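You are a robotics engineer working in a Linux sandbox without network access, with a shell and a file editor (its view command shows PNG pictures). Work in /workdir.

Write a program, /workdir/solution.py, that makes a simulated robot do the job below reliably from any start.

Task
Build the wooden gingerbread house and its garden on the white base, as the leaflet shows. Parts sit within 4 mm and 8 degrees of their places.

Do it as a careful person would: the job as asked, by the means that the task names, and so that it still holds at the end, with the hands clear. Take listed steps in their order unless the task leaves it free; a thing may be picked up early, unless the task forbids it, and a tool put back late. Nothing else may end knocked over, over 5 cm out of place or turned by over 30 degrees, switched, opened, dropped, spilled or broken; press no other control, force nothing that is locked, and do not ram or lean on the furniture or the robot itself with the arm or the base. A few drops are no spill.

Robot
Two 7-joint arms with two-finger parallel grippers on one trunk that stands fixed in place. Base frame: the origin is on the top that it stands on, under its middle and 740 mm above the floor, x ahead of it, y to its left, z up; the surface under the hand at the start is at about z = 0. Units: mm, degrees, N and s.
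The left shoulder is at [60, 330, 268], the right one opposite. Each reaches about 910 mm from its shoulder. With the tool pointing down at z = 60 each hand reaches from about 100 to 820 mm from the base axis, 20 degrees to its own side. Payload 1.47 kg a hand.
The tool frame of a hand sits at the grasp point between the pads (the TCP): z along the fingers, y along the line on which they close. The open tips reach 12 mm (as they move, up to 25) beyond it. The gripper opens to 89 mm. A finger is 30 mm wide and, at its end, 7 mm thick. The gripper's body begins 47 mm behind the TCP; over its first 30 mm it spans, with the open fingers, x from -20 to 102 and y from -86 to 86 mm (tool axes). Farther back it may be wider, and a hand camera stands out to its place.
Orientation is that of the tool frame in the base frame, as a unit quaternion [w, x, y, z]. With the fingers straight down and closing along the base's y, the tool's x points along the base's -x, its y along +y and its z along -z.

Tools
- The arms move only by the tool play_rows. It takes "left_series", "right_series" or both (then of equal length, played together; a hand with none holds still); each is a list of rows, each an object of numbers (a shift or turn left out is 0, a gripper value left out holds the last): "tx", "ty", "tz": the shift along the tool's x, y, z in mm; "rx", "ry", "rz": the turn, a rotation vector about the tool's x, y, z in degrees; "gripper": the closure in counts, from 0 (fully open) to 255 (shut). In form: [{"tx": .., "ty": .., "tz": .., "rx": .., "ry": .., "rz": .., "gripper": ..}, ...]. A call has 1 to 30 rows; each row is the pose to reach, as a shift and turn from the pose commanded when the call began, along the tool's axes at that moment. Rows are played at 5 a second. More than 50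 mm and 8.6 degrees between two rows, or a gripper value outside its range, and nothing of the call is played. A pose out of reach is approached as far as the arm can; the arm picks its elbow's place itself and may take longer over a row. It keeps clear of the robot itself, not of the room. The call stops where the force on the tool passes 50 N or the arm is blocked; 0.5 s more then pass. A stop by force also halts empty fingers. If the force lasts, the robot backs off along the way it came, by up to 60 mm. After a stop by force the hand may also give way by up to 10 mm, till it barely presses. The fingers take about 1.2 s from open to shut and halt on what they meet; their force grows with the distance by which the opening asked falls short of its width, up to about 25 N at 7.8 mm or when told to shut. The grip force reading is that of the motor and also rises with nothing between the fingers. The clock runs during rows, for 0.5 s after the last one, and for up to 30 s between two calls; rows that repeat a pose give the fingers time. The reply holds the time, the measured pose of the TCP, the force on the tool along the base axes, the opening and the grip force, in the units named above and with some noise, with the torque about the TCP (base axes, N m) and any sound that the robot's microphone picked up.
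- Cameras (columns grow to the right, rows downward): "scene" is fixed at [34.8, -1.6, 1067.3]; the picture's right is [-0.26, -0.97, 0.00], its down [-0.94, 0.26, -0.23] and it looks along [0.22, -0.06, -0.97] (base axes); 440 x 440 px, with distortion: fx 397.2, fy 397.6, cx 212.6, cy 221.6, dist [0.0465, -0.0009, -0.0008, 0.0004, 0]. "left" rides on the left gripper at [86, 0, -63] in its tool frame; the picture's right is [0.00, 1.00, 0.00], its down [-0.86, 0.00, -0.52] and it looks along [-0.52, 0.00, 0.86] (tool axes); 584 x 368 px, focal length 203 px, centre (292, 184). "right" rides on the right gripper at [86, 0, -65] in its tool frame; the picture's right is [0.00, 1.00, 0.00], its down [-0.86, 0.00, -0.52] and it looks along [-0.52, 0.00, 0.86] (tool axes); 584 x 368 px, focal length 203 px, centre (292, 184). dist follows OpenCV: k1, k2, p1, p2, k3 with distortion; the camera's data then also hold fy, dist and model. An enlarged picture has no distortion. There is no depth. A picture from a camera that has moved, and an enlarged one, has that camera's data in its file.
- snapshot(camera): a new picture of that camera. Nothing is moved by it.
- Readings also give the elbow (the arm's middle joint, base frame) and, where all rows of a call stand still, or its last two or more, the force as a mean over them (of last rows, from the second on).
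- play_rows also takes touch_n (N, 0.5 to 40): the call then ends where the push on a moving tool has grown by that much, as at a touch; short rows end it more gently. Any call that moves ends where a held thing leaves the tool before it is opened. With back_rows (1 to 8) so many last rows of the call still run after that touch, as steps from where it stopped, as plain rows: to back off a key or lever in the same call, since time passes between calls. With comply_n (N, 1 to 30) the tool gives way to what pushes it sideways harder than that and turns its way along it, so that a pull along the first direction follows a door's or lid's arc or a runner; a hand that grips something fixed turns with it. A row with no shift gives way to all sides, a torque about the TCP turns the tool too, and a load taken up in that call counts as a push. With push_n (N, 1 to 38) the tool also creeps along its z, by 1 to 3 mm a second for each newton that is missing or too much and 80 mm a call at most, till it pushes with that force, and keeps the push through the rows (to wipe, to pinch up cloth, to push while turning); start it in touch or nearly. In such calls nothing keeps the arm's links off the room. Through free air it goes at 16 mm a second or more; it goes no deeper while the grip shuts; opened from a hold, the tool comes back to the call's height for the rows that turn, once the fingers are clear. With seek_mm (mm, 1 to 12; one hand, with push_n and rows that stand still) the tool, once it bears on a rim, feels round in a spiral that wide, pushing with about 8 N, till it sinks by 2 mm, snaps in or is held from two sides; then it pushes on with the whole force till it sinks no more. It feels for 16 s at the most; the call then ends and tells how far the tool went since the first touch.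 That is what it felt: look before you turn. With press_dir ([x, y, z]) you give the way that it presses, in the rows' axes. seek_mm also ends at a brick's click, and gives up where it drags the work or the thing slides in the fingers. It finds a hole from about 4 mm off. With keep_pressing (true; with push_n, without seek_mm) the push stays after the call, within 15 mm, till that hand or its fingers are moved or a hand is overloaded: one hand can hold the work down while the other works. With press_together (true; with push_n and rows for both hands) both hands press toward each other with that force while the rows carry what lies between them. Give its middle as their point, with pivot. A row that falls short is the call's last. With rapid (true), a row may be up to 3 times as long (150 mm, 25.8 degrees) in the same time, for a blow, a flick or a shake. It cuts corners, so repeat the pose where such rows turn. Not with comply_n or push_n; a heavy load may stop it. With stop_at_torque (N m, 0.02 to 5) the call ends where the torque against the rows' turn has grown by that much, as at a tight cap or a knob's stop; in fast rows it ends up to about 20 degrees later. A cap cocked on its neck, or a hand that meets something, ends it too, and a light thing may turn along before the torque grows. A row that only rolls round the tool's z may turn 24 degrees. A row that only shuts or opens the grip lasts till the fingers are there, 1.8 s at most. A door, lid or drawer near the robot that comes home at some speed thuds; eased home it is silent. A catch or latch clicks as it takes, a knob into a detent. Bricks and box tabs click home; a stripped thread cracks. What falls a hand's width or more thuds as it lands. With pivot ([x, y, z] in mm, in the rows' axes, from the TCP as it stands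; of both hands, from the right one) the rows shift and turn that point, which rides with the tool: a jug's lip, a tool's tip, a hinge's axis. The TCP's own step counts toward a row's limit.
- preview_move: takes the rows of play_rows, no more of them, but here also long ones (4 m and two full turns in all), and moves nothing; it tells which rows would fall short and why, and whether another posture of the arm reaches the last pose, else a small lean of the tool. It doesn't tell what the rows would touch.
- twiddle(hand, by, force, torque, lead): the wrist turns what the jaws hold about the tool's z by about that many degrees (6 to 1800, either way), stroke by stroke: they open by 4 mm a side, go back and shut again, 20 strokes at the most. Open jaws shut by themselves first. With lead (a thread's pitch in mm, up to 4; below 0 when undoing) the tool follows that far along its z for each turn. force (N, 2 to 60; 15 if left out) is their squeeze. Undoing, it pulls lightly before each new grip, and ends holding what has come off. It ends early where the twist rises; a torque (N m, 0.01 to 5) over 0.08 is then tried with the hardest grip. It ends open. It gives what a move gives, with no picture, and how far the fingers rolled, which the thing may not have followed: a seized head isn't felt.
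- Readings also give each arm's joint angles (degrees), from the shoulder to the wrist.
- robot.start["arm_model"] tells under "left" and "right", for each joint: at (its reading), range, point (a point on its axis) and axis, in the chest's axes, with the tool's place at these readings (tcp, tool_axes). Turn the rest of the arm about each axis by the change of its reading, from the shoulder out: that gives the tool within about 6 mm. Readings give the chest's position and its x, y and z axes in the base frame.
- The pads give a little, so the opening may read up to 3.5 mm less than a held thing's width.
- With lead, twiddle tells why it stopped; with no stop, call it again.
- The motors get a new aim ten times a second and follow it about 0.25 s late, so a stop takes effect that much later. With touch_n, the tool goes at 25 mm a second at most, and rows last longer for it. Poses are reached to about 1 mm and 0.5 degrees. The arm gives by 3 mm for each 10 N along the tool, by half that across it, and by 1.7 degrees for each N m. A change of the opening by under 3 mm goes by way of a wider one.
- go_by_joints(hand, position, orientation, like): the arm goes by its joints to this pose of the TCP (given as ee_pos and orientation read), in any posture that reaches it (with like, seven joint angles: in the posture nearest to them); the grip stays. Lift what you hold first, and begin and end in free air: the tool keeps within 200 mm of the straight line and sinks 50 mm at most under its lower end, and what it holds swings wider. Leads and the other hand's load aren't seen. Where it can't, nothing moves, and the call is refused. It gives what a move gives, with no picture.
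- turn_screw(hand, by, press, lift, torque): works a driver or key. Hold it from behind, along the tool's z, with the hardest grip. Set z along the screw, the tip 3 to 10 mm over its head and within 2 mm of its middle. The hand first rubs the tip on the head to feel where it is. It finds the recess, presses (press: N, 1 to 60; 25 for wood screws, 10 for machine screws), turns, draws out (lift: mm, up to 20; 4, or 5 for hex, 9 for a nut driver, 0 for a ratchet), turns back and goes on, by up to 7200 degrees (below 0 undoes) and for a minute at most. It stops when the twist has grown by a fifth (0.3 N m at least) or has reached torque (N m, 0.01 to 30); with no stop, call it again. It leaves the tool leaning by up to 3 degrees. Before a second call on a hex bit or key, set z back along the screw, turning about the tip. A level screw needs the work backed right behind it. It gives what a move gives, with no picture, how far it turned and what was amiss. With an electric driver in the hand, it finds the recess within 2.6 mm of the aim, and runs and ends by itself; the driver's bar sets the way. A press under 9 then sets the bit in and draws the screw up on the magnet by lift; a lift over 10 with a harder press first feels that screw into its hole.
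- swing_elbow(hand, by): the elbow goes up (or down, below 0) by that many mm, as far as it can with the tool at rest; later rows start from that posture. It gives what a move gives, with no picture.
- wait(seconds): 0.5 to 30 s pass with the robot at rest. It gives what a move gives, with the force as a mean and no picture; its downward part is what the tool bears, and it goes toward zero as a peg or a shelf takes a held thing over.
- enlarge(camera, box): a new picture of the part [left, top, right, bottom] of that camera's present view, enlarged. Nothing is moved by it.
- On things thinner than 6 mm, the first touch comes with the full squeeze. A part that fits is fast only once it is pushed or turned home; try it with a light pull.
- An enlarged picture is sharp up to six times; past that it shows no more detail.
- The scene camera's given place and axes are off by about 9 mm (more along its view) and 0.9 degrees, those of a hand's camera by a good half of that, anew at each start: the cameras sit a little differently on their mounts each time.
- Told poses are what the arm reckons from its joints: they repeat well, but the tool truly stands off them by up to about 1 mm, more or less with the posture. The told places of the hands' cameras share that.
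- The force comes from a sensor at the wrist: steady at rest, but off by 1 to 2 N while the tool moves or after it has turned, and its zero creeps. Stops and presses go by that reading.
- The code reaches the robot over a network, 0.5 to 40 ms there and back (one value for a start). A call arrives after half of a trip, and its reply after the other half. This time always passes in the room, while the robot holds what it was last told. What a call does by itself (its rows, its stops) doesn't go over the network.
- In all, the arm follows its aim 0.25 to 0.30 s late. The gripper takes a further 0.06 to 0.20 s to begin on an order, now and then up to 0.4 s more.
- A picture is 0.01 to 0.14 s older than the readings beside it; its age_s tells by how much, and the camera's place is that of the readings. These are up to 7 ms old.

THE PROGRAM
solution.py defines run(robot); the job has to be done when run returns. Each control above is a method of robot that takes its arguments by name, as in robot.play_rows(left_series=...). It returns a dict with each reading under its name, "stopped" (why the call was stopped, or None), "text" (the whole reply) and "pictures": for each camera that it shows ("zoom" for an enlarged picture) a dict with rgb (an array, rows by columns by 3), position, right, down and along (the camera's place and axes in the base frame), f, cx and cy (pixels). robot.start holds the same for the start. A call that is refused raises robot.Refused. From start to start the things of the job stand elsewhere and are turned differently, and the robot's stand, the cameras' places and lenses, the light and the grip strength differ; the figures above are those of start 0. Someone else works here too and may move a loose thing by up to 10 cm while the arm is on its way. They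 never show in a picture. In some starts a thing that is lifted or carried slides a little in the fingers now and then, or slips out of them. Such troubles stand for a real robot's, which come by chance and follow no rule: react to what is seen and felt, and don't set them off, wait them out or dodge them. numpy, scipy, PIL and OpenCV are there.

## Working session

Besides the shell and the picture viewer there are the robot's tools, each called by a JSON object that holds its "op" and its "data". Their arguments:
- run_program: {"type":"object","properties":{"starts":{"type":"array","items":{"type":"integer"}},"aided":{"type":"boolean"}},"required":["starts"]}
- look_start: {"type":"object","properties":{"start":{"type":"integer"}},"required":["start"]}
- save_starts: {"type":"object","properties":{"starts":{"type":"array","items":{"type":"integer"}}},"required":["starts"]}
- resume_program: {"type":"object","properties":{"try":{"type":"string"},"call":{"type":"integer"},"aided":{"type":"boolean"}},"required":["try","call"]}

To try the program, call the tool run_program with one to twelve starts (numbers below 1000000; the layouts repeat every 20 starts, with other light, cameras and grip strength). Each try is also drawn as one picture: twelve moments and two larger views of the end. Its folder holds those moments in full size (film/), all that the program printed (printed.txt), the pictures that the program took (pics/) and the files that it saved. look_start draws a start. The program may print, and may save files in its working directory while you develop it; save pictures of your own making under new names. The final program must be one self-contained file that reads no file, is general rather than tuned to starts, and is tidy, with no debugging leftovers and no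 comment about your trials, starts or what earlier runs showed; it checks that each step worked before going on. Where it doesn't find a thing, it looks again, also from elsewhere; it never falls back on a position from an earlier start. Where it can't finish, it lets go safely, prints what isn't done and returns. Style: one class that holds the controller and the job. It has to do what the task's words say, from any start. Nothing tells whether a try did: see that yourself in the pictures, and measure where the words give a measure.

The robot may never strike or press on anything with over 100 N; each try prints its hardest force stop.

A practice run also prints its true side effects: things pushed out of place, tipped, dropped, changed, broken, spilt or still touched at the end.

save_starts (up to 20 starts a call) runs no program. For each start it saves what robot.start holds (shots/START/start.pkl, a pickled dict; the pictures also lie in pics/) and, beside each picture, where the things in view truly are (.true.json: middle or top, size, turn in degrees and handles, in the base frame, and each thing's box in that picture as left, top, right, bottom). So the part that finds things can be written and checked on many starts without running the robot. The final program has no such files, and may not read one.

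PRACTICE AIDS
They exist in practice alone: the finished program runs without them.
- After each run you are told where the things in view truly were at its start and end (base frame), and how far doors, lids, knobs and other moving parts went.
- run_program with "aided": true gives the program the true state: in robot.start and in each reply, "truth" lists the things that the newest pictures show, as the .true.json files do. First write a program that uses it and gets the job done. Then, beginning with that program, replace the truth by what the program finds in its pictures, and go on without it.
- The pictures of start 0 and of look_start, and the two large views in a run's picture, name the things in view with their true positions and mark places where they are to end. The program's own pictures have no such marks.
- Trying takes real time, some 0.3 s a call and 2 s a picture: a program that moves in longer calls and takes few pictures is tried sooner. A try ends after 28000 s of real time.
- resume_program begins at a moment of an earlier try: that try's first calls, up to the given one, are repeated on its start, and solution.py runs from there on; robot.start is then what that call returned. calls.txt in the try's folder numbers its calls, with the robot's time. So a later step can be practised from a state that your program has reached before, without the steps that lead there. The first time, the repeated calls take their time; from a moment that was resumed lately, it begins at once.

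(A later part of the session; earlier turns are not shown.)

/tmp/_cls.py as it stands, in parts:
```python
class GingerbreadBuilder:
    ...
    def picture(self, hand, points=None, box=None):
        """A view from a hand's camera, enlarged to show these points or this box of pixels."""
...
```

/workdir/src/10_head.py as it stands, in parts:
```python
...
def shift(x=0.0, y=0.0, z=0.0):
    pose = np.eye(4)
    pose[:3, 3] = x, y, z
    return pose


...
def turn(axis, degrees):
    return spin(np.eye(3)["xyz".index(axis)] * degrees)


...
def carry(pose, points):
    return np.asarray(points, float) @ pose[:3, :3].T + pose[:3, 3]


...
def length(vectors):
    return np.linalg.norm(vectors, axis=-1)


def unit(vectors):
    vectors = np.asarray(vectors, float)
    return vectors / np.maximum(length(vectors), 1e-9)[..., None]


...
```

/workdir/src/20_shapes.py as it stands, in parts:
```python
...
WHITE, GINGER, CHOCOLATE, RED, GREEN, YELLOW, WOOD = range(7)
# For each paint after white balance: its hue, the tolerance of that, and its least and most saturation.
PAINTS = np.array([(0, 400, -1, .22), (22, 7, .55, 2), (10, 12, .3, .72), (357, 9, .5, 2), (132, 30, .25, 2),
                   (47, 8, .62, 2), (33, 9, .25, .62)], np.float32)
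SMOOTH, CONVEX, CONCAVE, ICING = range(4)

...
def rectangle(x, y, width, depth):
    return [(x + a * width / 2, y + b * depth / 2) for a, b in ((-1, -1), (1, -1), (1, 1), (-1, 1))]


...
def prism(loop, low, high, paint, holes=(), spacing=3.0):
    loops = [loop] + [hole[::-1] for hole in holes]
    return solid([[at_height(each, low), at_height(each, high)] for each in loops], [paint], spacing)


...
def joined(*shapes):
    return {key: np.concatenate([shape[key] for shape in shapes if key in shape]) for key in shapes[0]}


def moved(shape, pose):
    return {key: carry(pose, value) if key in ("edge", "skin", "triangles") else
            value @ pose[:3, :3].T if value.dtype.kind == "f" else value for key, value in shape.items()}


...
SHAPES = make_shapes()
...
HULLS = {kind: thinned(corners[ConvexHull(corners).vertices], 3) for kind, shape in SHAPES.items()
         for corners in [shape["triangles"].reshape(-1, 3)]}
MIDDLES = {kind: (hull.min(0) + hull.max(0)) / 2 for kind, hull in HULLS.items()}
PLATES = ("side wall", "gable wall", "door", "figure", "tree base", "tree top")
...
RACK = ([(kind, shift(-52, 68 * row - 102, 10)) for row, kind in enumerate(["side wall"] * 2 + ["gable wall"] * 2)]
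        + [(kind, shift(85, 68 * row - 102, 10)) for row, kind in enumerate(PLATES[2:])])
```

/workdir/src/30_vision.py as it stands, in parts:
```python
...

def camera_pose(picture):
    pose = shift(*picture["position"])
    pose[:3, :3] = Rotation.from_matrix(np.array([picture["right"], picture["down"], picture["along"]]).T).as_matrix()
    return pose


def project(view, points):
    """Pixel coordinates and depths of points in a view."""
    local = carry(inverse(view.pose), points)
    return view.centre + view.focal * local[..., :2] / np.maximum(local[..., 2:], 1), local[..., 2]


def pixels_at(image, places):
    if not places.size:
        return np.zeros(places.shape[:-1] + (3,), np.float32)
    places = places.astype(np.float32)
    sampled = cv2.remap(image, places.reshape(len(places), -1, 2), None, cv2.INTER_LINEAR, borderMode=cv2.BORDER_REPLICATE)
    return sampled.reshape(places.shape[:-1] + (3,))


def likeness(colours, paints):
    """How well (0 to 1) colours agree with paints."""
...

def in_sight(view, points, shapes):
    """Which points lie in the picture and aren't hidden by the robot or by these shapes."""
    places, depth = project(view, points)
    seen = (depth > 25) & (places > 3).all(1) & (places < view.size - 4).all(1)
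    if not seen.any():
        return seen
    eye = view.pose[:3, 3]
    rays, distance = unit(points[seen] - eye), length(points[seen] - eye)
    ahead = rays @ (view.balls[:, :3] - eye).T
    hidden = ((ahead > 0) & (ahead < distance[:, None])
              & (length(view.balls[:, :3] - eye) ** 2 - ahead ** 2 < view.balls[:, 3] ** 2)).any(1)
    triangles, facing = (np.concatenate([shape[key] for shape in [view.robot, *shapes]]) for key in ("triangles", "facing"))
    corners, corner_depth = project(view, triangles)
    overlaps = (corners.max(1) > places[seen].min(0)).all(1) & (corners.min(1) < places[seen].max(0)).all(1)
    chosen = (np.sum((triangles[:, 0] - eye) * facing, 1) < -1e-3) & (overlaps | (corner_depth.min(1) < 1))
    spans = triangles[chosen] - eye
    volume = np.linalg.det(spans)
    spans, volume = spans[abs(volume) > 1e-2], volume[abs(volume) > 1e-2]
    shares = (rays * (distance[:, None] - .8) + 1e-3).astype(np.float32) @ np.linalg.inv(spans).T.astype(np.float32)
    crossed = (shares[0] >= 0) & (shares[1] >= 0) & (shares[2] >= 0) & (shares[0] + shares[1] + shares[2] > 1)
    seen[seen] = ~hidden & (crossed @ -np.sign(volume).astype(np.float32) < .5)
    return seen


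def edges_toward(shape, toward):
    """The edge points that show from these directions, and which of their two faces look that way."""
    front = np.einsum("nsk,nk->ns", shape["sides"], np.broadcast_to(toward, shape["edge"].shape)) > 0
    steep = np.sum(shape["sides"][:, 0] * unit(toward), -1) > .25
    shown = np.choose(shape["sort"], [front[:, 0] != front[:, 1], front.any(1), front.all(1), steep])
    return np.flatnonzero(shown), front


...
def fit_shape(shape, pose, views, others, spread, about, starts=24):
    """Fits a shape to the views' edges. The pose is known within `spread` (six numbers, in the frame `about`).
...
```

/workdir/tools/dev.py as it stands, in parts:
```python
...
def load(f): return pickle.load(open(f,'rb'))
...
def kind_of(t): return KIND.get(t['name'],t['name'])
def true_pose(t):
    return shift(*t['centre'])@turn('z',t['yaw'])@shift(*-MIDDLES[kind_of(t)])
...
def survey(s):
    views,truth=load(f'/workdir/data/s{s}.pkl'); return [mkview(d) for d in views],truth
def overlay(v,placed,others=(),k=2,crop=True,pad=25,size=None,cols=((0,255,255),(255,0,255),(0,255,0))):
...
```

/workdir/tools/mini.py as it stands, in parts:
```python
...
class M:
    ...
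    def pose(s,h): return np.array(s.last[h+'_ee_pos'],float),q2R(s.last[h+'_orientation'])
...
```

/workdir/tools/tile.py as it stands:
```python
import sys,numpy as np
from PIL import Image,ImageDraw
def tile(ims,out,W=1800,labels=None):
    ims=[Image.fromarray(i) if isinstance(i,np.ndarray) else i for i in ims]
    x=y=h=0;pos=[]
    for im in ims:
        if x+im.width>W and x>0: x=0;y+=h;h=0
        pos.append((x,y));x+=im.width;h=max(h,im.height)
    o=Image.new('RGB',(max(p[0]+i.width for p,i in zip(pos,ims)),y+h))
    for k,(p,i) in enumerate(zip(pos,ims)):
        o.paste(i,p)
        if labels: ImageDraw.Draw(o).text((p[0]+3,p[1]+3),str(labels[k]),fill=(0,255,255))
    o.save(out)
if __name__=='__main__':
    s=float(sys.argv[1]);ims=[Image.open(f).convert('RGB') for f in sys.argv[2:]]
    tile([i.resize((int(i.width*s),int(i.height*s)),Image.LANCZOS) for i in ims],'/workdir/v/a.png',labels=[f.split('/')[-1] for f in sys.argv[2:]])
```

View /workdir/v/a.png

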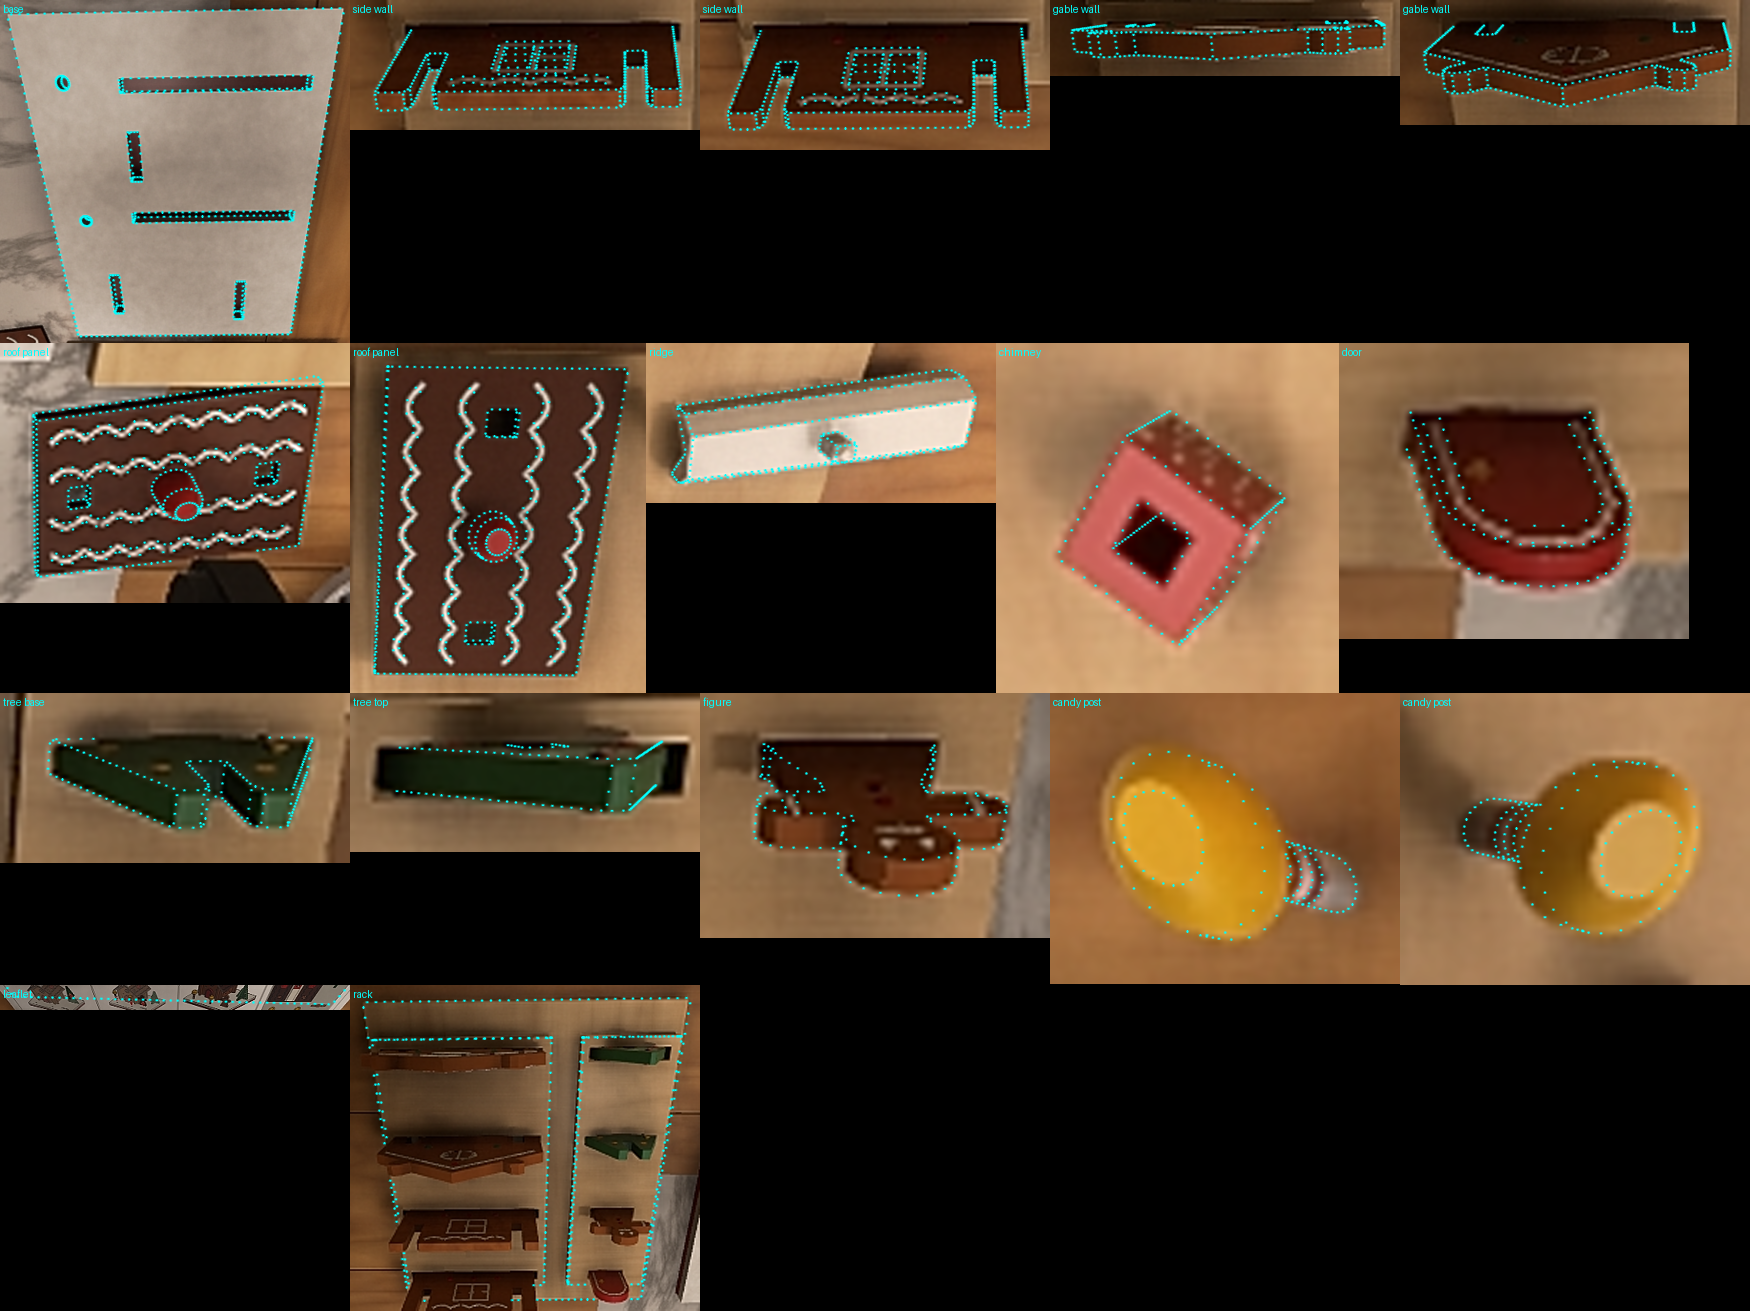

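```bash
cd /workdir && cat > /tmp/a.py <<'E'
exec(open('/workdir/tools/dev.py').read())
import collections
S=collections.defaultdict(list)
for s in range(20):
    views,truth=survey(s)
    bt=[t for t in truth if kind_of(t)=='base'][0]
    PL={id(t):moved(SHAPES[kind_of(t)],true_pose(t)) for t in truth}
    def cols(sh,v,oth):
        index = np.flatnonzero(np.sum(unit(v.pose[:3, 3] - sh["skin"]) * sh["outward"], 1) > .3)
        index = index[in_sight(v, sh["skin"][index], [sh, *oth])]
        return pixels_at(v.image, project(v, sh["skin"][index])[0]), sh['paint'][index]
    bal={}
    for v in views:
        oth=[PL[id(u)] for u in truth if u is not bt]
        r=fit_shape(SHAPES['base'],true_pose(bt),[v],oth,[6,6,3,1,1,3],true_pose(bt))
        if r.points<200: continue
        c,p=cols(moved(SHAPES['base'],r.pose),v,oth); c=c[(p==WHITE)&(c.max(1)<250)]
        if len(c)>50:
            m=np.median(c/c[:,1:2],0); bal.setdefault(v.hand,[]).append(1/m)
    print(s,{h:np.array(b)[:,[0,2]].round(2).tolist()[::2] for h,b in bal.items()})
    for v in views:
        v.balance=np.median(bal[v.hand],0).astype(np.float32)
        if v.focal<250: continue
        for t in truth:
            k=kind_of(t)
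            if t.get('tilt',0)>3 or k=='leaflet': continue
            oth=[PL[id(u)] for u in truth if u is not t]
            r=fit_shape(SHAPES[k],true_pose(t),[v],oth,[5,5,3,1,1,2],true_pose(t))
            if r.points<60 or r.outline<.35: continue
            c,p=cols(moved(SHAPES[k],r.pose),v,oth)
            for q in set(p):
                if (p==q).sum()>12: S[k,q].append((s,v.tag,c[p==q]*v.balance))
pickle.dump(dict(S),open('v/paints.pkl','wb'))
for (k,q),L in sorted(S.items(),key=lambda x:x[0][1]):
    H=[cv2.cvtColor(c[None],cv2.COLOR_RGB2HSV)[0] for _,_,c in L]
    H=np.vstack([h[np.random.randint(len(h),size=50)] for h in H]); H[:,0]=(H[:,0]+120)%360-120
    print('%-11s'%k,q,len(L),'hue',np.percentile(H[:,0],[3,15,50,85,97]).round(),'sat',np.percentile(H[:,1],[3,15,50,85,97]),'val',np.percentile(H[:,2],[3,50,97]).round())
E
python3 /tmp/a.py
```

```text
0 {'right': [[0.9300000071525574, 1.0700000524520874], [0.9300000071525574, 1.0800000429153442], [0.9200000166893005, 1.1100000143051147]], 'left': [[0.9200000166893005, 1.090000033378601], [0.9300000071525574, 1.059999942779541]]}
1 {'right': [[0.9399999976158142, 1.1100000143051147], [0.9399999976158142, 1.1200000047683716], [0.9100000262260437, 1.2000000476837158]], 'left': [[0.949999988079071, 1.149999976158142], [0.9599999785423279, 1.1100000143051147]]}
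2 {'right': [[1.059999942779541, 0.9800000190734863], [1.059999942779541, 0.9800000190734863]], 'left': [[0.9800000190734863, 1.0299999713897705], [0.9800000190734863, 1.0299999713897705]]}
3 {'right': [[0.9300000071525574, 1.059999942779541], [0.9300000071525574, 1.059999942779541], [0.8999999761581421, 1.1100000143051147]], 'left': [[0.9100000262260437, 1.100000023841858], [0.9200000166893005, 1.0800000429153442]]}
4 {'right': [[0.9399999976158142, 1.090000033378601], [0.9399999976158142, 1.090000033378601], [0.9200000166893005, 1.1399999856948853]], 'left': [[0.9800000190734863, 1.090000033378601], [0.9900000095367432, 1.059999942779541]]}
5 {'right': [[0.9800000190734863, 1.0800000429153442], [0.9700000286102295, 1.0800000429153442], [0.9599999785423279, 1.1200000047683716]], 'left': [[0.9599999785423279, 1.100000023841858], [0.9700000286102295, 1.0800000429153442]]}
6 {'right': [[0.9700000286102295, 1.0399999618530273], [0.9700000286102295, 1.0399999618530273], [0.9399999976158142, 1.090000033378601]], 'left': [[0.949999988079071, 1.1200000047683716], [0.9700000286102295, 1.0800000429153442]]}
7 {'right': [[1.0, 1.0499999523162842], [1.0, 1.0499999523162842], [0.9900000095367432, 1.0800000429153442]], 'left': [[0.9700000286102295, 1.090000033378601], [0.9700000286102295, 1.090000033378601]]}
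8 {'right': [[0.949999988079071, 1.0499999523162842], [0.9300000071525574, 1.0700000524520874], [0.9200000166893005, 1.100000023841858]], 'left': [[0.9599999785423279, 1.090000033378601], [0.9599999785423279, 1.090000033378601]]}Traceback (most recent call last):
  File "/tmp/a.py", line 7, in <module>
    PL={id(t):moved(SHAPES[kind_of(t)],true_pose(t)) for t in truth}
                    ~~~~~~^^^^^^^^^^^^
KeyError: 'napkin'
```

```bash
cd /workdir && python3 - <<'E'
import pickle
for s in range(20):
    v,t=pickle.load(open(f'data/s{s}.pkl','rb'))
    for x in t:
        if x['name'] not in ('snow base','toy door','cookie figure','icing ridge','wall board','roof board','gingerbread house leaflet','side wall','gable wall','roof panel','chimney','tree base','tree top','candy post'): print(s,x)
E
sed -i "s/return \[mkview(d) for d in views\],truth/return [mkview(d) for d in views],[t for t in truth if kind_of(t) in SHAPES]/" tools/dev.py; sed -i "s/^    print(s,{h.*//" /tmp/a.py; python3 /tmp/a.py
```

```text
9 {'name': 'napkin', 'centre': [345.0, -479.0, 21.0], 'corners': [[237.0, -525.0, 11.0], [316.0, -594.0, 14.0], [428.0, -403.0, 4.0], [384.0, -377.0, 1.0]], 'top_z': 60.0, 'own_corners': [[372.0, -403.0, 1.0], [422.0, -484.0, 1.0], [329.0, -591.0, 1.0], [260.0, -527.0, 1.0]], 'lies_open': 0.27}
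14 {'name': 'napkin', 'centre': [345.0, -379.0, 21.0], 'corners': [[238.0, -425.0, 11.0], [316.0, -494.0, 14.0], [428.0, -302.0, 4.0], [384.0, -277.0, 1.0]], 'top_z': 60.0, 'own_corners': [[372.0, -303.0, 1.0], [422.0, -384.0, 1.0], [329.0, -491.0, 1.0], [260.0, -427.0, 1.0]], 'lies_open': 0.27}
16 {'name': 'napkin', 'centre': [295.0, -529.0, 21.0], 'corners': [[187.0, -575.0, 11.0], [266.0, -644.0, 14.0], [378.0, -453.0, 4.0], [334.0, -427.0, 1.0]], 'top_z': 60.0, 'own_corners': [[322.0, -453.0, 1.0], [372.0, -534.0, 1.0], [279.0, -641.0, 1.0], [210.0, -577.0, 1.0]], 'lies_open': 0.27}
base        0 99 hue [-78.  25.  44. 215. 228.] sat [0.   0.01 0.02 0.07 0.19] val [ 71. 189. 243.]
ridge       0 31 hue [ 24.  31.  36. 190. 220.] sat [0.01 0.02 0.08 0.23 0.39] val [ 56. 187. 255.]
candy post  0 87 hue [16. 21. 27. 32. 37.] sat [0.12 0.21 0.44 0.55 0.64] val [ 64. 106. 153.]
side wall   1 94 hue [15. 19. 22. 25. 28.] sat [0.44 0.62 0.85 0.93 0.96] val [ 25.  55. 126.]
gable wall  1 80 hue [20. 23. 24. 25. 27.] sat [0.51 0.7  0.78 0.86 0.91] val [ 35.  76. 137.]
figure      1 53 hue [19. 22. 24. 26. 30.] sat [0.42 0.58 0.77 0.88 0.93] val [ 34.  72. 149.]
roof panel  2 93 hue [ 4. 14. 16. 19. 25.] sat [0.06 0.17 0.5  0.58 0.66] val [ 45.  87. 172.]
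base        3 4 hue [ 4.  5.  9. 23. 32.] sat [0.18 0.27 0.54 0.69 0.79] val [ 63.  86. 127.]
roof panel  3 87 hue [ 1.  2.  4.  6. 14.] sat [0.47 0.62 0.79 0.87 0.91] val [ 50. 104. 192.]
chimney     3 25 hue [-0.  1.  8. 17. 26.] sat [0.42 0.49 0.65 0.84 0.92] val [ 46. 118. 201.]
candy post  3 58 hue [13. 17. 23. 28. 32.] sat [0.19 0.33 0.55 0.69 0.8 ] val [ 65. 101. 147.]
door        3 54 hue [ 3.  7. 12. 22. 29.] sat [0.42 0.52 0.72 0.84 0.88] val [ 47.  91. 158.]
tree base   4 41 hue [ 43.  76. 103. 118. 124.] sat [0.34 0.43 0.49 0.58 0.66] val [26. 53. 91.]
tree top    4 38 hue [ 46.  81. 107. 121. 125.] sat [0.38 0.45 0.51 0.58 0.64] val [29. 51. 88.]
candy post  5 97 hue [35. 38. 40. 45. 48.] sat [0.51 0.65 0.78 0.88 0.91] val [115. 175. 235.]
rack        6 53 hue [24. 31. 33. 34. 36.] sat [0.33 0.39 0.44 0.54 0.72] val [ 40. 115. 190.]
tray        6 12 hue [28. 33. 36. 40. 42.] sat [0.29 0.33 0.37 0.46 0.64] val [ 69. 185. 234.]
```

```bash
cd /workdir && python3 - <<'E'
import re
p='src/20_shapes.py'; s=open(p).read()
a=s.index('PAINTS = '); b=s.index('SMOOTH, CONVEX')
s=s[:a]+'''PAINTS = np.array([(0, 400, -1, .24), (23, 5, .58, 2), (15, 7, .33, .7), (3, 8, .48, 2), (112, 32, .28, 2),
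                   (44, 6, .62, 2), (35, 6, .27, .56)], np.float32)
'''+s[b:]
s+='''FULL_RACK = joined(SHAPES["rack"], *[moved(SHAPES[kind], pose) for kind, pose in RACK])


def resting(kind, tilt):
    """The pose of a thing that rests on the table at the origin, tipped over by this angle."""
    pose = turn("x", tilt) @ shift(*-MIDDLES[kind])
    return shift(z=-carry(pose, HULLS[kind])[:, 2].min()) @ pose


RESTS = {kind: [resting(kind, tilt) for tilt in {"chimney": (0, 90), "candy post": (0, 81)}.get(kind, [90 * (kind in PLATES)])]
         for kind in SHAPES}
'''
s=s.replace('''PLATES[2:])])

FULL''','''PLATES[2:])])
FULL''')
open(p,'w').write(s+'\n\n')
p='src/30_vision.py'; s=open(p).read()
s+='''def search(view, shape, count, yaws=(0, 360)):
    """The likeliest places of a shape on the table, as (score, pose), from the outline that it has from above."""
    eye, radius = view.pose[:3, 3], length(shape["edge"][:, :2]).max()
    cell = np.clip(radius / 30, 1.7, 3.6)
    grid = np.moveaxis(np.mgrid[TABLE[0]:TABLE[1]:cell, eye[1] - eye[2]:eye[1] + eye[2]:cell, 0:1], 0, -1)[:, :, 0]
    places, depth = project(view, grid)
    covered = (depth > 0) & (places > 0).all(2) & (places < view.size - 1).all(2)
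    above = cv2.GaussianBlur(pixels_at(view.image, places) * view.balance, (0, 0), .5)
    index, front = edges_toward(shape, np.array([.013, .007, 1]))
    index = index[~front[index].all(1) & (abs(shape["along"][index, 2]) < .92)]
    index = index[np.linspace(0, len(index) - 1, 40 + int(radius / 3)).astype(int)]
    side = np.where(front[index, 0], 0, 1)
    heading = np.round(np.arctan2(-shape["along"][index, 0], shape["along"][index, 1]) * 8 / np.pi + 8 * side).astype(int) % 16
    paints, paint = np.unique(shape["side_paints"][index, side], return_inverse=True)

    def aside(image, angle):
        moving = np.float32([[1, 0, -1.3 * np.sin(angle)], [0, 1, -1.3 * np.cos(angle)]])
        return cv2.warpAffine(image, moving, image.shape[1::-1], borderMode=cv2.BORDER_REPLICATE)

    angles = np.arange(16) * np.pi / 8
    contrast = np.array([length(aside(above, angle) - aside(above, angle + np.pi)) for angle in angles]) / (length(above) + 40)
    contrast = np.maximum(contrast - .8 * np.roll(contrast, 4, 0), 0) ** 2
    painted = [(likeness(above, each) * covered).astype(np.float32) for each in paints]
    evidence = np.array([[aside(each, angle + np.pi) * (1 - .3 * aside(each, angle)) for angle in angles] for each in painted])
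    evidence = np.pad(evidence * contrast / (contrast + .07 ** 2), [(0, 0), (0, 0), (1, 1), (1, 1)])
    spots = grid[cv2.blur(np.max(painted, 0), (int(radius / cell),) * 2) > .15][:, :2].astype(np.float32)
    swell = (eye[2] / (eye[2] - shape["edge"][index, 2] - 5) / cell).astype(np.float32)[:, None]
    best, best_yaw = np.zeros(len(spots)), np.zeros(len(spots))
    for yaw in np.arange(*yaws, np.degrees(1.8 * cell / radius)):
        offsets = (carry(turn("z", yaw), shape["edge"][index]) - eye)[:, :2] * swell + (eye - grid[0, 0])[:2] / cell + 1.5
        rows, columns = (np.clip(spots[:, axis] * swell + offsets[:, axis, None].astype(np.float32), 0,
                                 evidence.shape[2 + axis] - 1).astype(np.int32) for axis in (0, 1))
        score = evidence[paint[:, None], heading[:, None], rows, columns].mean(0)
        best, best_yaw = np.maximum(best, score), np.where(score > best, yaw, best_yaw)
    found = []
    while len(found) < count and best.max(initial=0) > .1:
        top = best.argmax()
        found.append((best[top], shift(*spots[top], 5) @ turn("z", best_yaw[top])))
        best[length(spots - spots[top]) < max(radius / 3, 12)] = 0
    return found


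'''
s=s.replace('''def camera_pose''','''TABLE = (0, 660)  # how far ahead things are looked for


def camera_pose''')
open(p,'w').write(s)
E
cat >> tools/dev.py <<'E'
def balance_from(v,pose):
    sh=moved(SHAPES['base'],pose); pts=sh['skin'][(sh['paint']==WHITE)&(sh['outward'][:,2]>.9)]
    c=pixels_at(v.image,project(v,pts[in_sight(v,pts,[])])[0]); return np.median(c[:,1:2]/c,0)
def balanced(s):
    views,truth=survey(s); P=true_pose([t for t in truth if kind_of(t)=='base'][0])
    b={v.hand:balance_from(v,P) for v in views if v.tag[-3:]=='110' and v.focal<250}
    for v in views: v.balance=b[v.hand]
    return views,truth
E
cat > /tmp/a.py <<'E'
exec(open('/workdir/tools/dev.py').read())
for s in map(int,sys.argv[1:]):
    views,truth=balanced(s); out=[]
    vs=[v for v in views if v.focal<250]
    for k in ('base','rack','tray','leaflet','roof panel','ridge','chimney','candy post'):
        t0=time.time(); seeds=[]
        for v in vs:
            if k not in('base','rack','leaflet') and v.tag=='left400' or k=='rack' and v.hand=='right' or k in('base','leaflet') and '400' in v.tag: continue
            for R in RESTS[k]:
                seeds+=[(sc,P@R) for sc,P in search(v,moved(FULL_RACK if k=='rack' else SHAPES[k],R),5,(-115,-65) if k=='leaflet' else (0,360))]
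        T=[np.array(t['centre']) for t in truth if kind_of(t)==k]
        d=lambda P,c: length((carry(P,MIDDLES[k])-c)[:2])
        lim=45 if k=='leaflet' else 25
        good=[max([sc for sc,P in seeds if d(P,c)<lim],default=0) for c in T]
        bad=max([sc for sc,P in seeds if all(d(P,c)>lim for c in T)],default=0)
        out.append('%s %s/%.2f %.0fs'%(k[:5],','.join('%.2f'%g for g in good),bad,time.time()-t0))
    print(s,' | '.join(out),flush=True)
E
export OMP_NUM_THREADS=1 OPENBLAS_NUM_THREADS=1; (python3 /tmp/a.py 1 2 5 > /tmp/o1 2>&1 &  python3 /tmp/a.py 7 14 18 > /tmp/o2 2>&1; wait); cat /tmp/o1 /tmp/o2
```

```text
1 base 0.54/0.26 14s | rack 0.14/0.19 25s | tray /0.36 29s | leafl 0.00/0.22 3s | roof  0.32,0.31/0.35 4s | ridge 0.00/0.48 21s | chimn 0.46/0.48 3s | candy 0.50,0.00/0.40 20s
2 base 0.46/0.27 11s | rack 0.00/0.15 22s | tray 0.27/0.25 37s | leafl /0.23 4s | roof  0.51,0.35/0.32 4s | ridge 0.00/0.47 13s | chimn 0.46/0.41 2s | candy 0.00,0.00/0.38 15s
5 base 0.54/0.28 13s | rack 0.18/0.17 22s | tray /0.33 35s | leafl /0.26 4s | roof  0.23,0.25/0.29 4s | ridge 0.60/0.48 22s | chimn 0.45/0.35 2s | candy 0.40,0.43/0.34 21s
7 base 0.51/0.24 16s | rack 0.17/0.17 23s | tray /0.30 32s | leafl 0.00/0.22 4s | roof  0.00,0.26/0.27 4s | ridge 0.00/0.47 24s | chimn 0.31/0.36 4s | candy 0.00,0.00/0.34 21s
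14 base 0.51/0.27 13s | rack 0.00/0.15 22s | tray /0.26 34s | leafl /0.21 2s | roof  0.23,0.30/0.42 5s | ridge 0.00/0.51 13s | chimn 0.40/0.43 2s | candy 0.49,0.00/0.34 15s
18 base 0.43/0.24 11s | rack 0.00/0.18 21s | tray /0.34 32s | leafl 0.00/0.21 3s | roof  0.29,0.63/0.34 4s | ridge 0.65/0.62 17s | chimn 0.51/0.53 2s | candy 0.44,0.00/0.34 19s
```

```bash
cd /workdir && cat > /tmp/b.py <<'E'
exec(open('/workdir/tools/dev.py').read())
ims=[]
for s,i in ((1,2),(2,2),(5,2),(7,2),(14,7),(8,2)):
    views,truth=balanced(s); v=views[i]
    im=v.image*v.balance
    L=[likeness(im,p) for p in range(7)]
    ims+=[np.clip(im,0,255).astype(np.uint8)[:270],(np.dstack([L[RED],L[YELLOW],L[WHITE]])*255).astype(np.uint8)[:270],(np.dstack([L[GINGER],L[GREEN]+.4*L[WOOD],L[CHOCOLATE]])*255).astype(np.uint8)[:270]]
tile(ims,'v/a.png')
E
python3 /tmp/b.py
```

```text
(no output)
```

View /workdir/v/a.png

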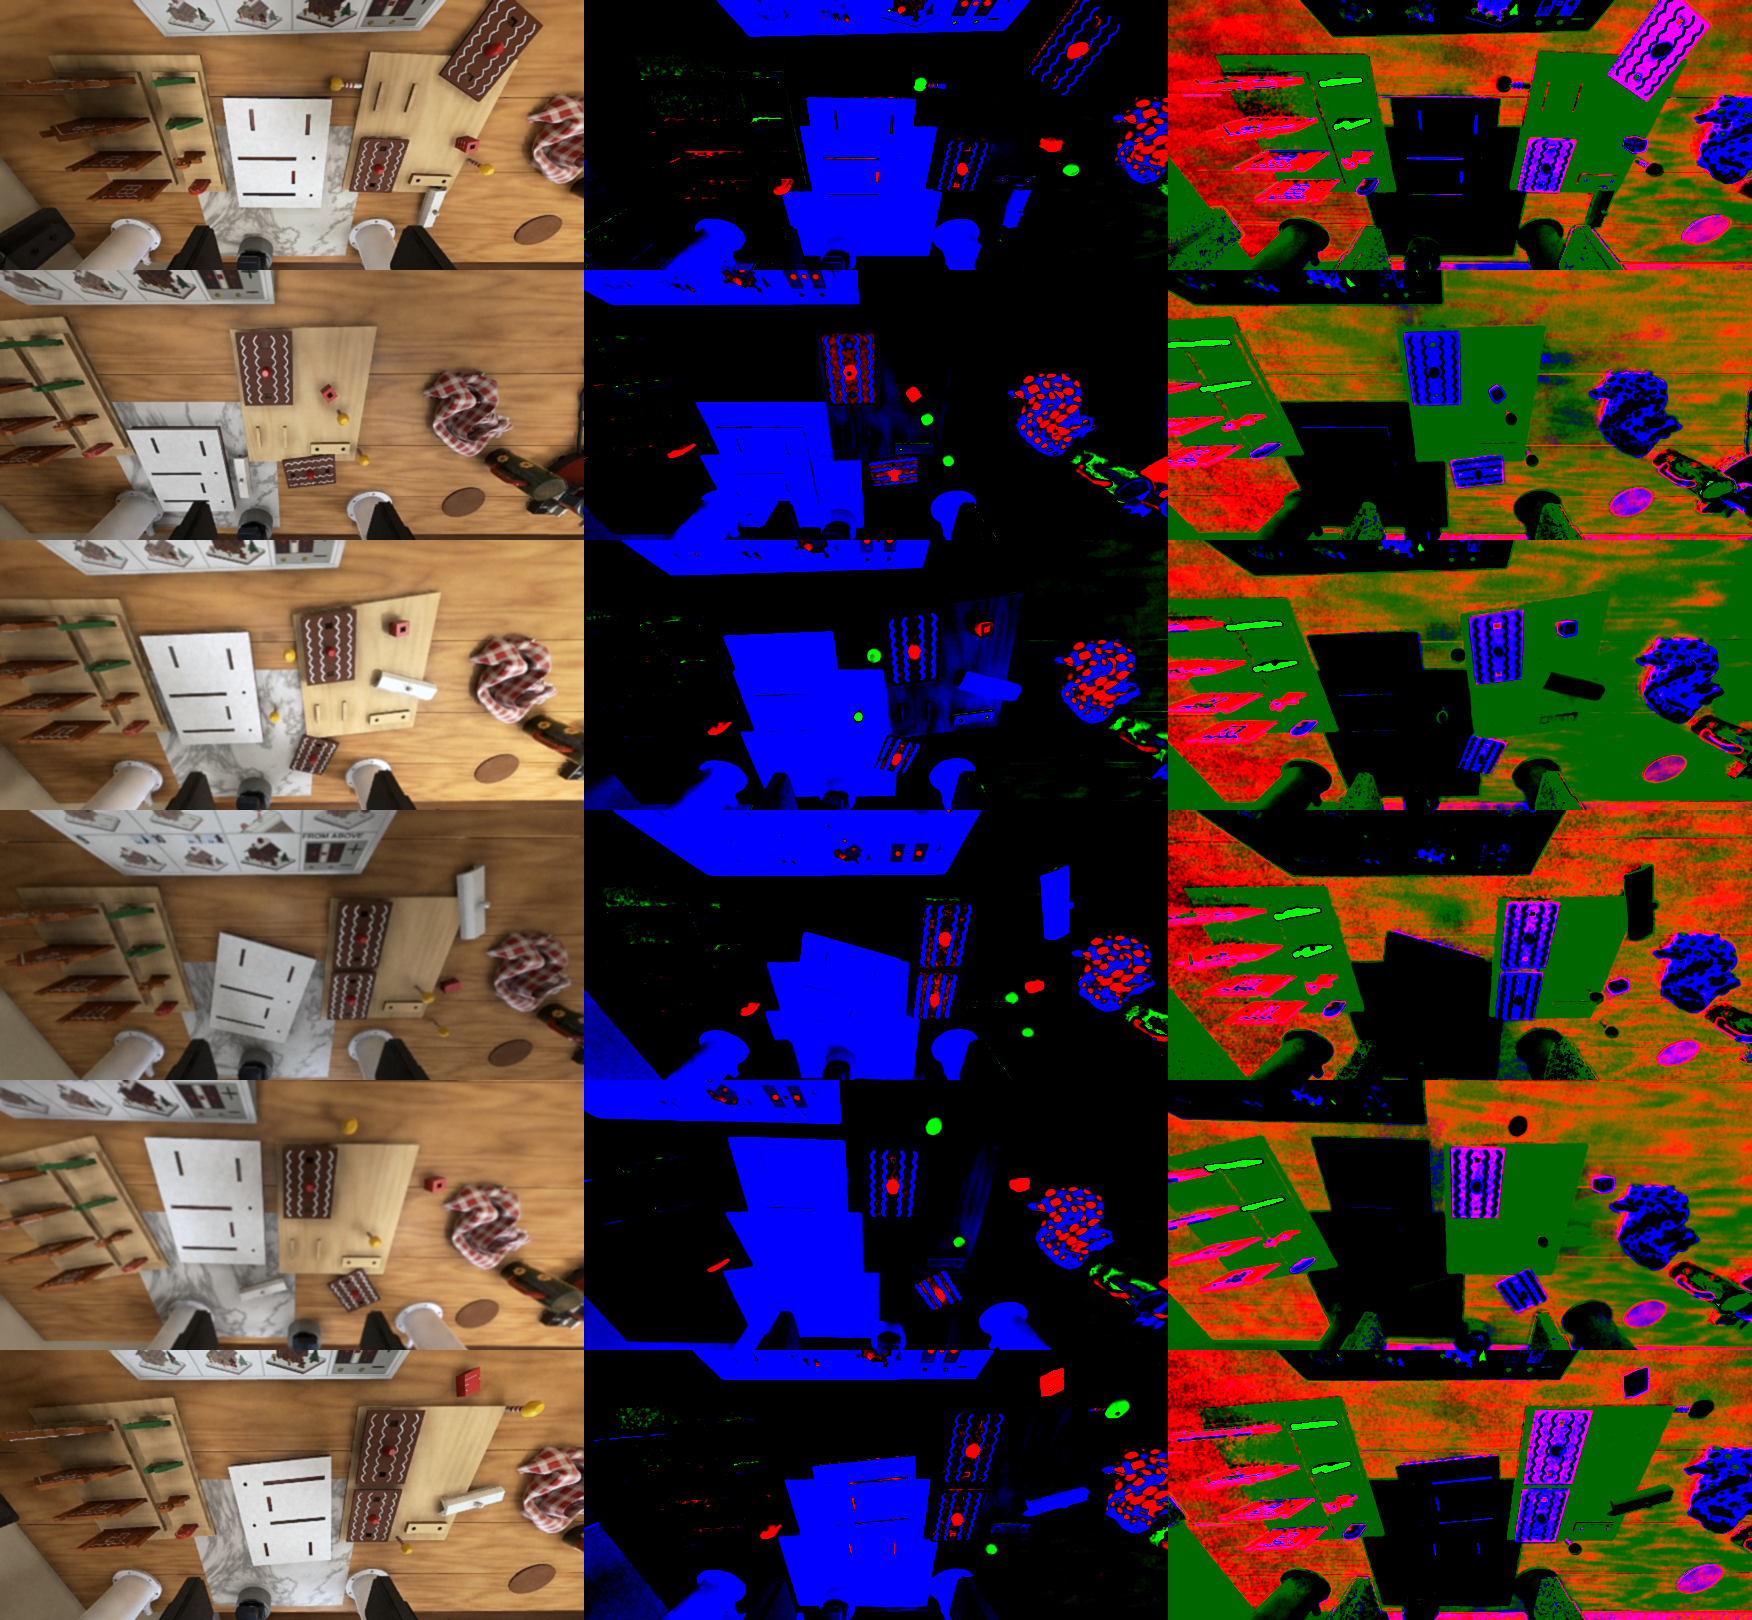

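```bash
cd /workdir && python3 - <<'E'
p='src/30_vision.py'; s=open(p).read()
s=s[:s.index('def search(')]
s+='''def white_balance(image):
    pale = image[(image.min(2) > .72 * image.max(2)) & (image.min(2) > 90) & (image.max(2) < 250)]
    return np.median(pale[:, 1:2] / pale, 0) if len(pale) else np.ones(3, np.float32)


def some(items, count):
    return items[np.unique(np.linspace(0, len(items) - 1, count).astype(int))] if len(items) else items


def search(view, shape, count, yaws=(0, 360)):
    """The likeliest places of a shape on the table, as (score, pose), from the paints and outline that it has from above."""
    eye, radius, up = view.pose[:3, 3], length(shape["edge"][:, :2]).max(), np.array([.013, .007, 1])
    cell = np.clip(radius / 22, 2.2, 4)
    lens = np.array([[view.focal, 0, view.centre[0] + 1.5], [0, view.focal, view.centre[1] + 1.5], [0, 0, 1]]) @ view.pose[:3, :3].T
    image = np.pad(view.image * view.balance, [(1, 1), (1, 1), (0, 0)])

    def look_up(picture, rays, offsets):
        x, y, depth = rays.T[:, None] + (lens @ offsets.T).astype(np.float32)[..., None]
        return picture[np.clip(y / depth, 0, view.size[1] + 1).astype(int), np.clip(x / depth, 0, view.size[0] + 1).astype(int)]

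    top = shape["outward"][:, 2] > .3
    top[top] = ~hidden_by([shape], up * 900, shape["skin"][top])
    patches = [(likeness(image, paint).astype(np.float32), some(shape["skin"][top & (shape["paint"] == paint)], 14))
               for paint in np.unique(shape["paint"][top]) if radius > 40 or np.mean(shape["paint"][top] == paint) > .3]
    patches.sort(key=lambda patch: patch[0].mean())
    index, front = edges_toward(shape, up)
    index = index[~front[index].all(1) & (abs(shape["along"][index, 2]) < .92) & ~hidden_by([shape], up * 900, shape["edge"][index])]
    outward = unit(np.cross(shape["along"][index], up)) * np.where(front[index, :1], cell, -cell) * 1.2
    bearing = np.round(np.arctan2(outward[:, 1], outward[:, 0]) * 2 / np.pi) % 4
    borders = [(shape["edge"][index[chosen]], outward[chosen])
               for side in np.unique(bearing) for chosen in [some(np.flatnonzero(bearing == side), 5 + int(radius / 10))]]
    spots = np.mgrid[TABLE[0]:TABLE[1]:cell, eye[1] - eye[2]:eye[1] + eye[2]:cell, 5:6].reshape(3, -1).T
    rays = ((spots - eye) @ lens.T).astype(np.float32)
    best, best_yaw = np.zeros(len(spots)), np.zeros(len(spots))
    for yaw in np.arange(*yaws, np.degrees(2 * cell / radius)):
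        turned = turn("z", yaw)
        alive = np.flatnonzero(look_up(patches[0][0], rays, carry(turned, some(patches[0][1], 3))).sum(0) > 1.2)
        score = np.ones(len(alive))
        for number, (first, second) in enumerate(patches + borders):
            if number < len(patches):
                score = score * look_up(first, rays[alive], carry(turned, second)).mean(0)
            else:
                inside, outside = (look_up(image, rays[alive], carry(turned, first + way * second)) for way in (-1, 1))
                contrast = np.sum((inside - outside) ** 2, 2) / (length(inside) + 40) ** 2 * (inside[..., 1] * outside[..., 1] > 0)
                score = score * (.05 + (contrast / (contrast + .15 ** 2)).mean(0)) ** .5
            kept = np.argsort(-score)[:max(int(np.sum(score > .45 * score.max(initial=0))), 1)]
            alive, score = alive[kept], score[kept]
        best_yaw[alive[score > best[alive]]] = yaw
        best[alive] = np.maximum(best[alive], score)
    found = []
    while len(found) < count and best.max() > .02:
        first = best.argmax()
        found.append((best[first], shift(*spots[first]) @ turn("z", best_yaw[first])))
        best[length(spots - spots[first]) < max(radius / 3, 14)] = 0
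    return found


'''
a=s.index('def in_sight'); b=s.index('def edges_toward')
s=s[:a]+'''def hidden_by(shapes, eye, points):
    """Which points these shapes hide from an eye."""
    triangles, facing = (np.concatenate([shape[key] for shape in shapes]) for key in ("triangles", "facing"))
    spans, rays = triangles - eye, points - eye - .8 * unit(points - eye) + 1e-3
    middle, centres = unit(unit(rays).sum(0)), spans.mean(1)
    girth = length(spans - centres[:, None]).max(1) / length(centres)
    apart = np.arccos(np.clip(unit(centres) @ middle, -1, 1)) - np.arccos(np.clip((unit(rays) @ middle).min(initial=1), -1, 1))
    spans = spans[(np.sum(centres * facing, 1) < -1e-3) & ((girth >= 1) | (apart < np.arcsin(np.minimum(girth, 1))))]
    volume = np.linalg.det(spans)
    spans, volume = spans[abs(volume) > 1e-2], volume[abs(volume) > 1e-2]
    shares = rays.astype(np.float32) @ np.linalg.inv(spans).T.astype(np.float32)
    crossed = (shares[0] >= 0) & (shares[1] >= 0) & (shares[2] >= 0) & (shares[0] + shares[1] + shares[2] > 1)
    return crossed @ -np.sign(volume).astype(np.float32) > .5


def in_sight(view, points, shapes):
    """Which points lie in the picture and aren't hidden by the robot or by these shapes."""
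    places, depth = project(view, points)
    seen = (depth > 25) & (places > 3).all(1) & (places < view.size - 4).all(1)
    eye = view.pose[:3, 3]
    ahead = unit(points[seen] - eye) @ (view.balls[:, :3] - eye).T
    behind_arm = ((ahead > 0) & (ahead < length(points[seen] - eye)[:, None])
                  & (length(view.balls[:, :3] - eye) ** 2 - ahead ** 2 < view.balls[:, 3] ** 2)).any(1)
    seen[seen] = ~behind_arm & ~hidden_by([view.robot, *shapes], eye, points[seen])
    return seen


'''+s[b:]
open(p,'w').write(s)
p='src/20_shapes.py'; s=open(p).read()
s=s.replace('''FULL_RACK = joined(SHAPES["rack"], *[moved(SHAPES[kind], pose) for kind, pose in RACK])
''','''# What a thing is first recognised by: the rack with its plates, the leaflet by its lower border.
LOOKS = dict(SHAPES, rack=joined(SHAPES["rack"], *[moved(SHAPES[kind], pose) for kind, pose in RACK]),
             leaflet=moved(prism(rectangle(0, 12, 420, 24), -2, 0, WHITE), turn("x", 63)))
''')
s=s.replace('''    pose = turn("x", tilt) @ shift(*-MIDDLES[kind])
''','''    pose = turn("x", tilt) @ shift(z=-MIDDLES[kind][2])
''')
open(p,'w').write(s)
E
sed -i "s/FULL_RACK if k=='rack' else SHAPES\[k\]/LOOKS[k]/" /tmp/a.py
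export OMP_NUM_THREADS=1 OPENBLAS_NUM_THREADS=1; (python3 /tmp/a.py 1 2 5 > /tmp/o1 2>&1 &  python3 /tmp/a.py 7 14 18 > /tmp/o2 2>&1; wait); cat /tmp/o1 /tmp/o2
```

```text
1 base 0.05/0.05 1s | rack 0.02/0.00 1s | tray /0.35 42s | leafl 0.73/0.51 2s | roof  0.61,0.58/0.54 1s | ridge 0.70/0.67 5s | chimn 0.74/0.71 1s | candy 0.67,0.47/0.56 2s
2 base 0.00/0.08 1s | rack 0.09/0.00 1s | tray 0.58/0.34 55s | leafl /0.62 2s | roof  0.56,0.65/0.33 1s | ridge 0.76/0.72 4s | chimn 0.79/0.68 1s | candy 0.61,0.57/0.44 1s
5 base 0.00/0.03 0s | rack 0.20/0.00 1s | tray /0.46 40s | leafl /0.70 2s | roof  0.42,0.55/0.33 0s | ridge 0.61/0.70 5s | chimn 0.75/0.77 1s | candy 0.55,0.55/0.55 1s
7 base 0.00/0.06 1s | rack 0.05/0.00 1s | tray /0.36 42s | leafl 0.77/0.52 2s | roof  0.47,0.50/0.31 1s | ridge 0.00/0.71 6s | chimn 0.71/0.67 1s | candy 0.44,0.37/0.67 1s
14 base 0.00/0.06 1s | rack 0.00/0.00 1s | tray /0.51 51s | leafl /0.48 1s | roof  0.44,0.55/0.38 1s | ridge 0.00/0.63 3s | chimn 0.60/0.74 1s | candy 0.66,0.60/0.49 1s
18 base 0.00/0.02 0s | rack 0.12/0.00 0s | tray /0.32 45s | leafl 0.63/0.45 1s | roof  0.51,0.58/0.29 1s | ridge 0.65/0.63 3s | chimn 0.61/0.78 1s | candy 0.35,0.23/0.48 1s
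```

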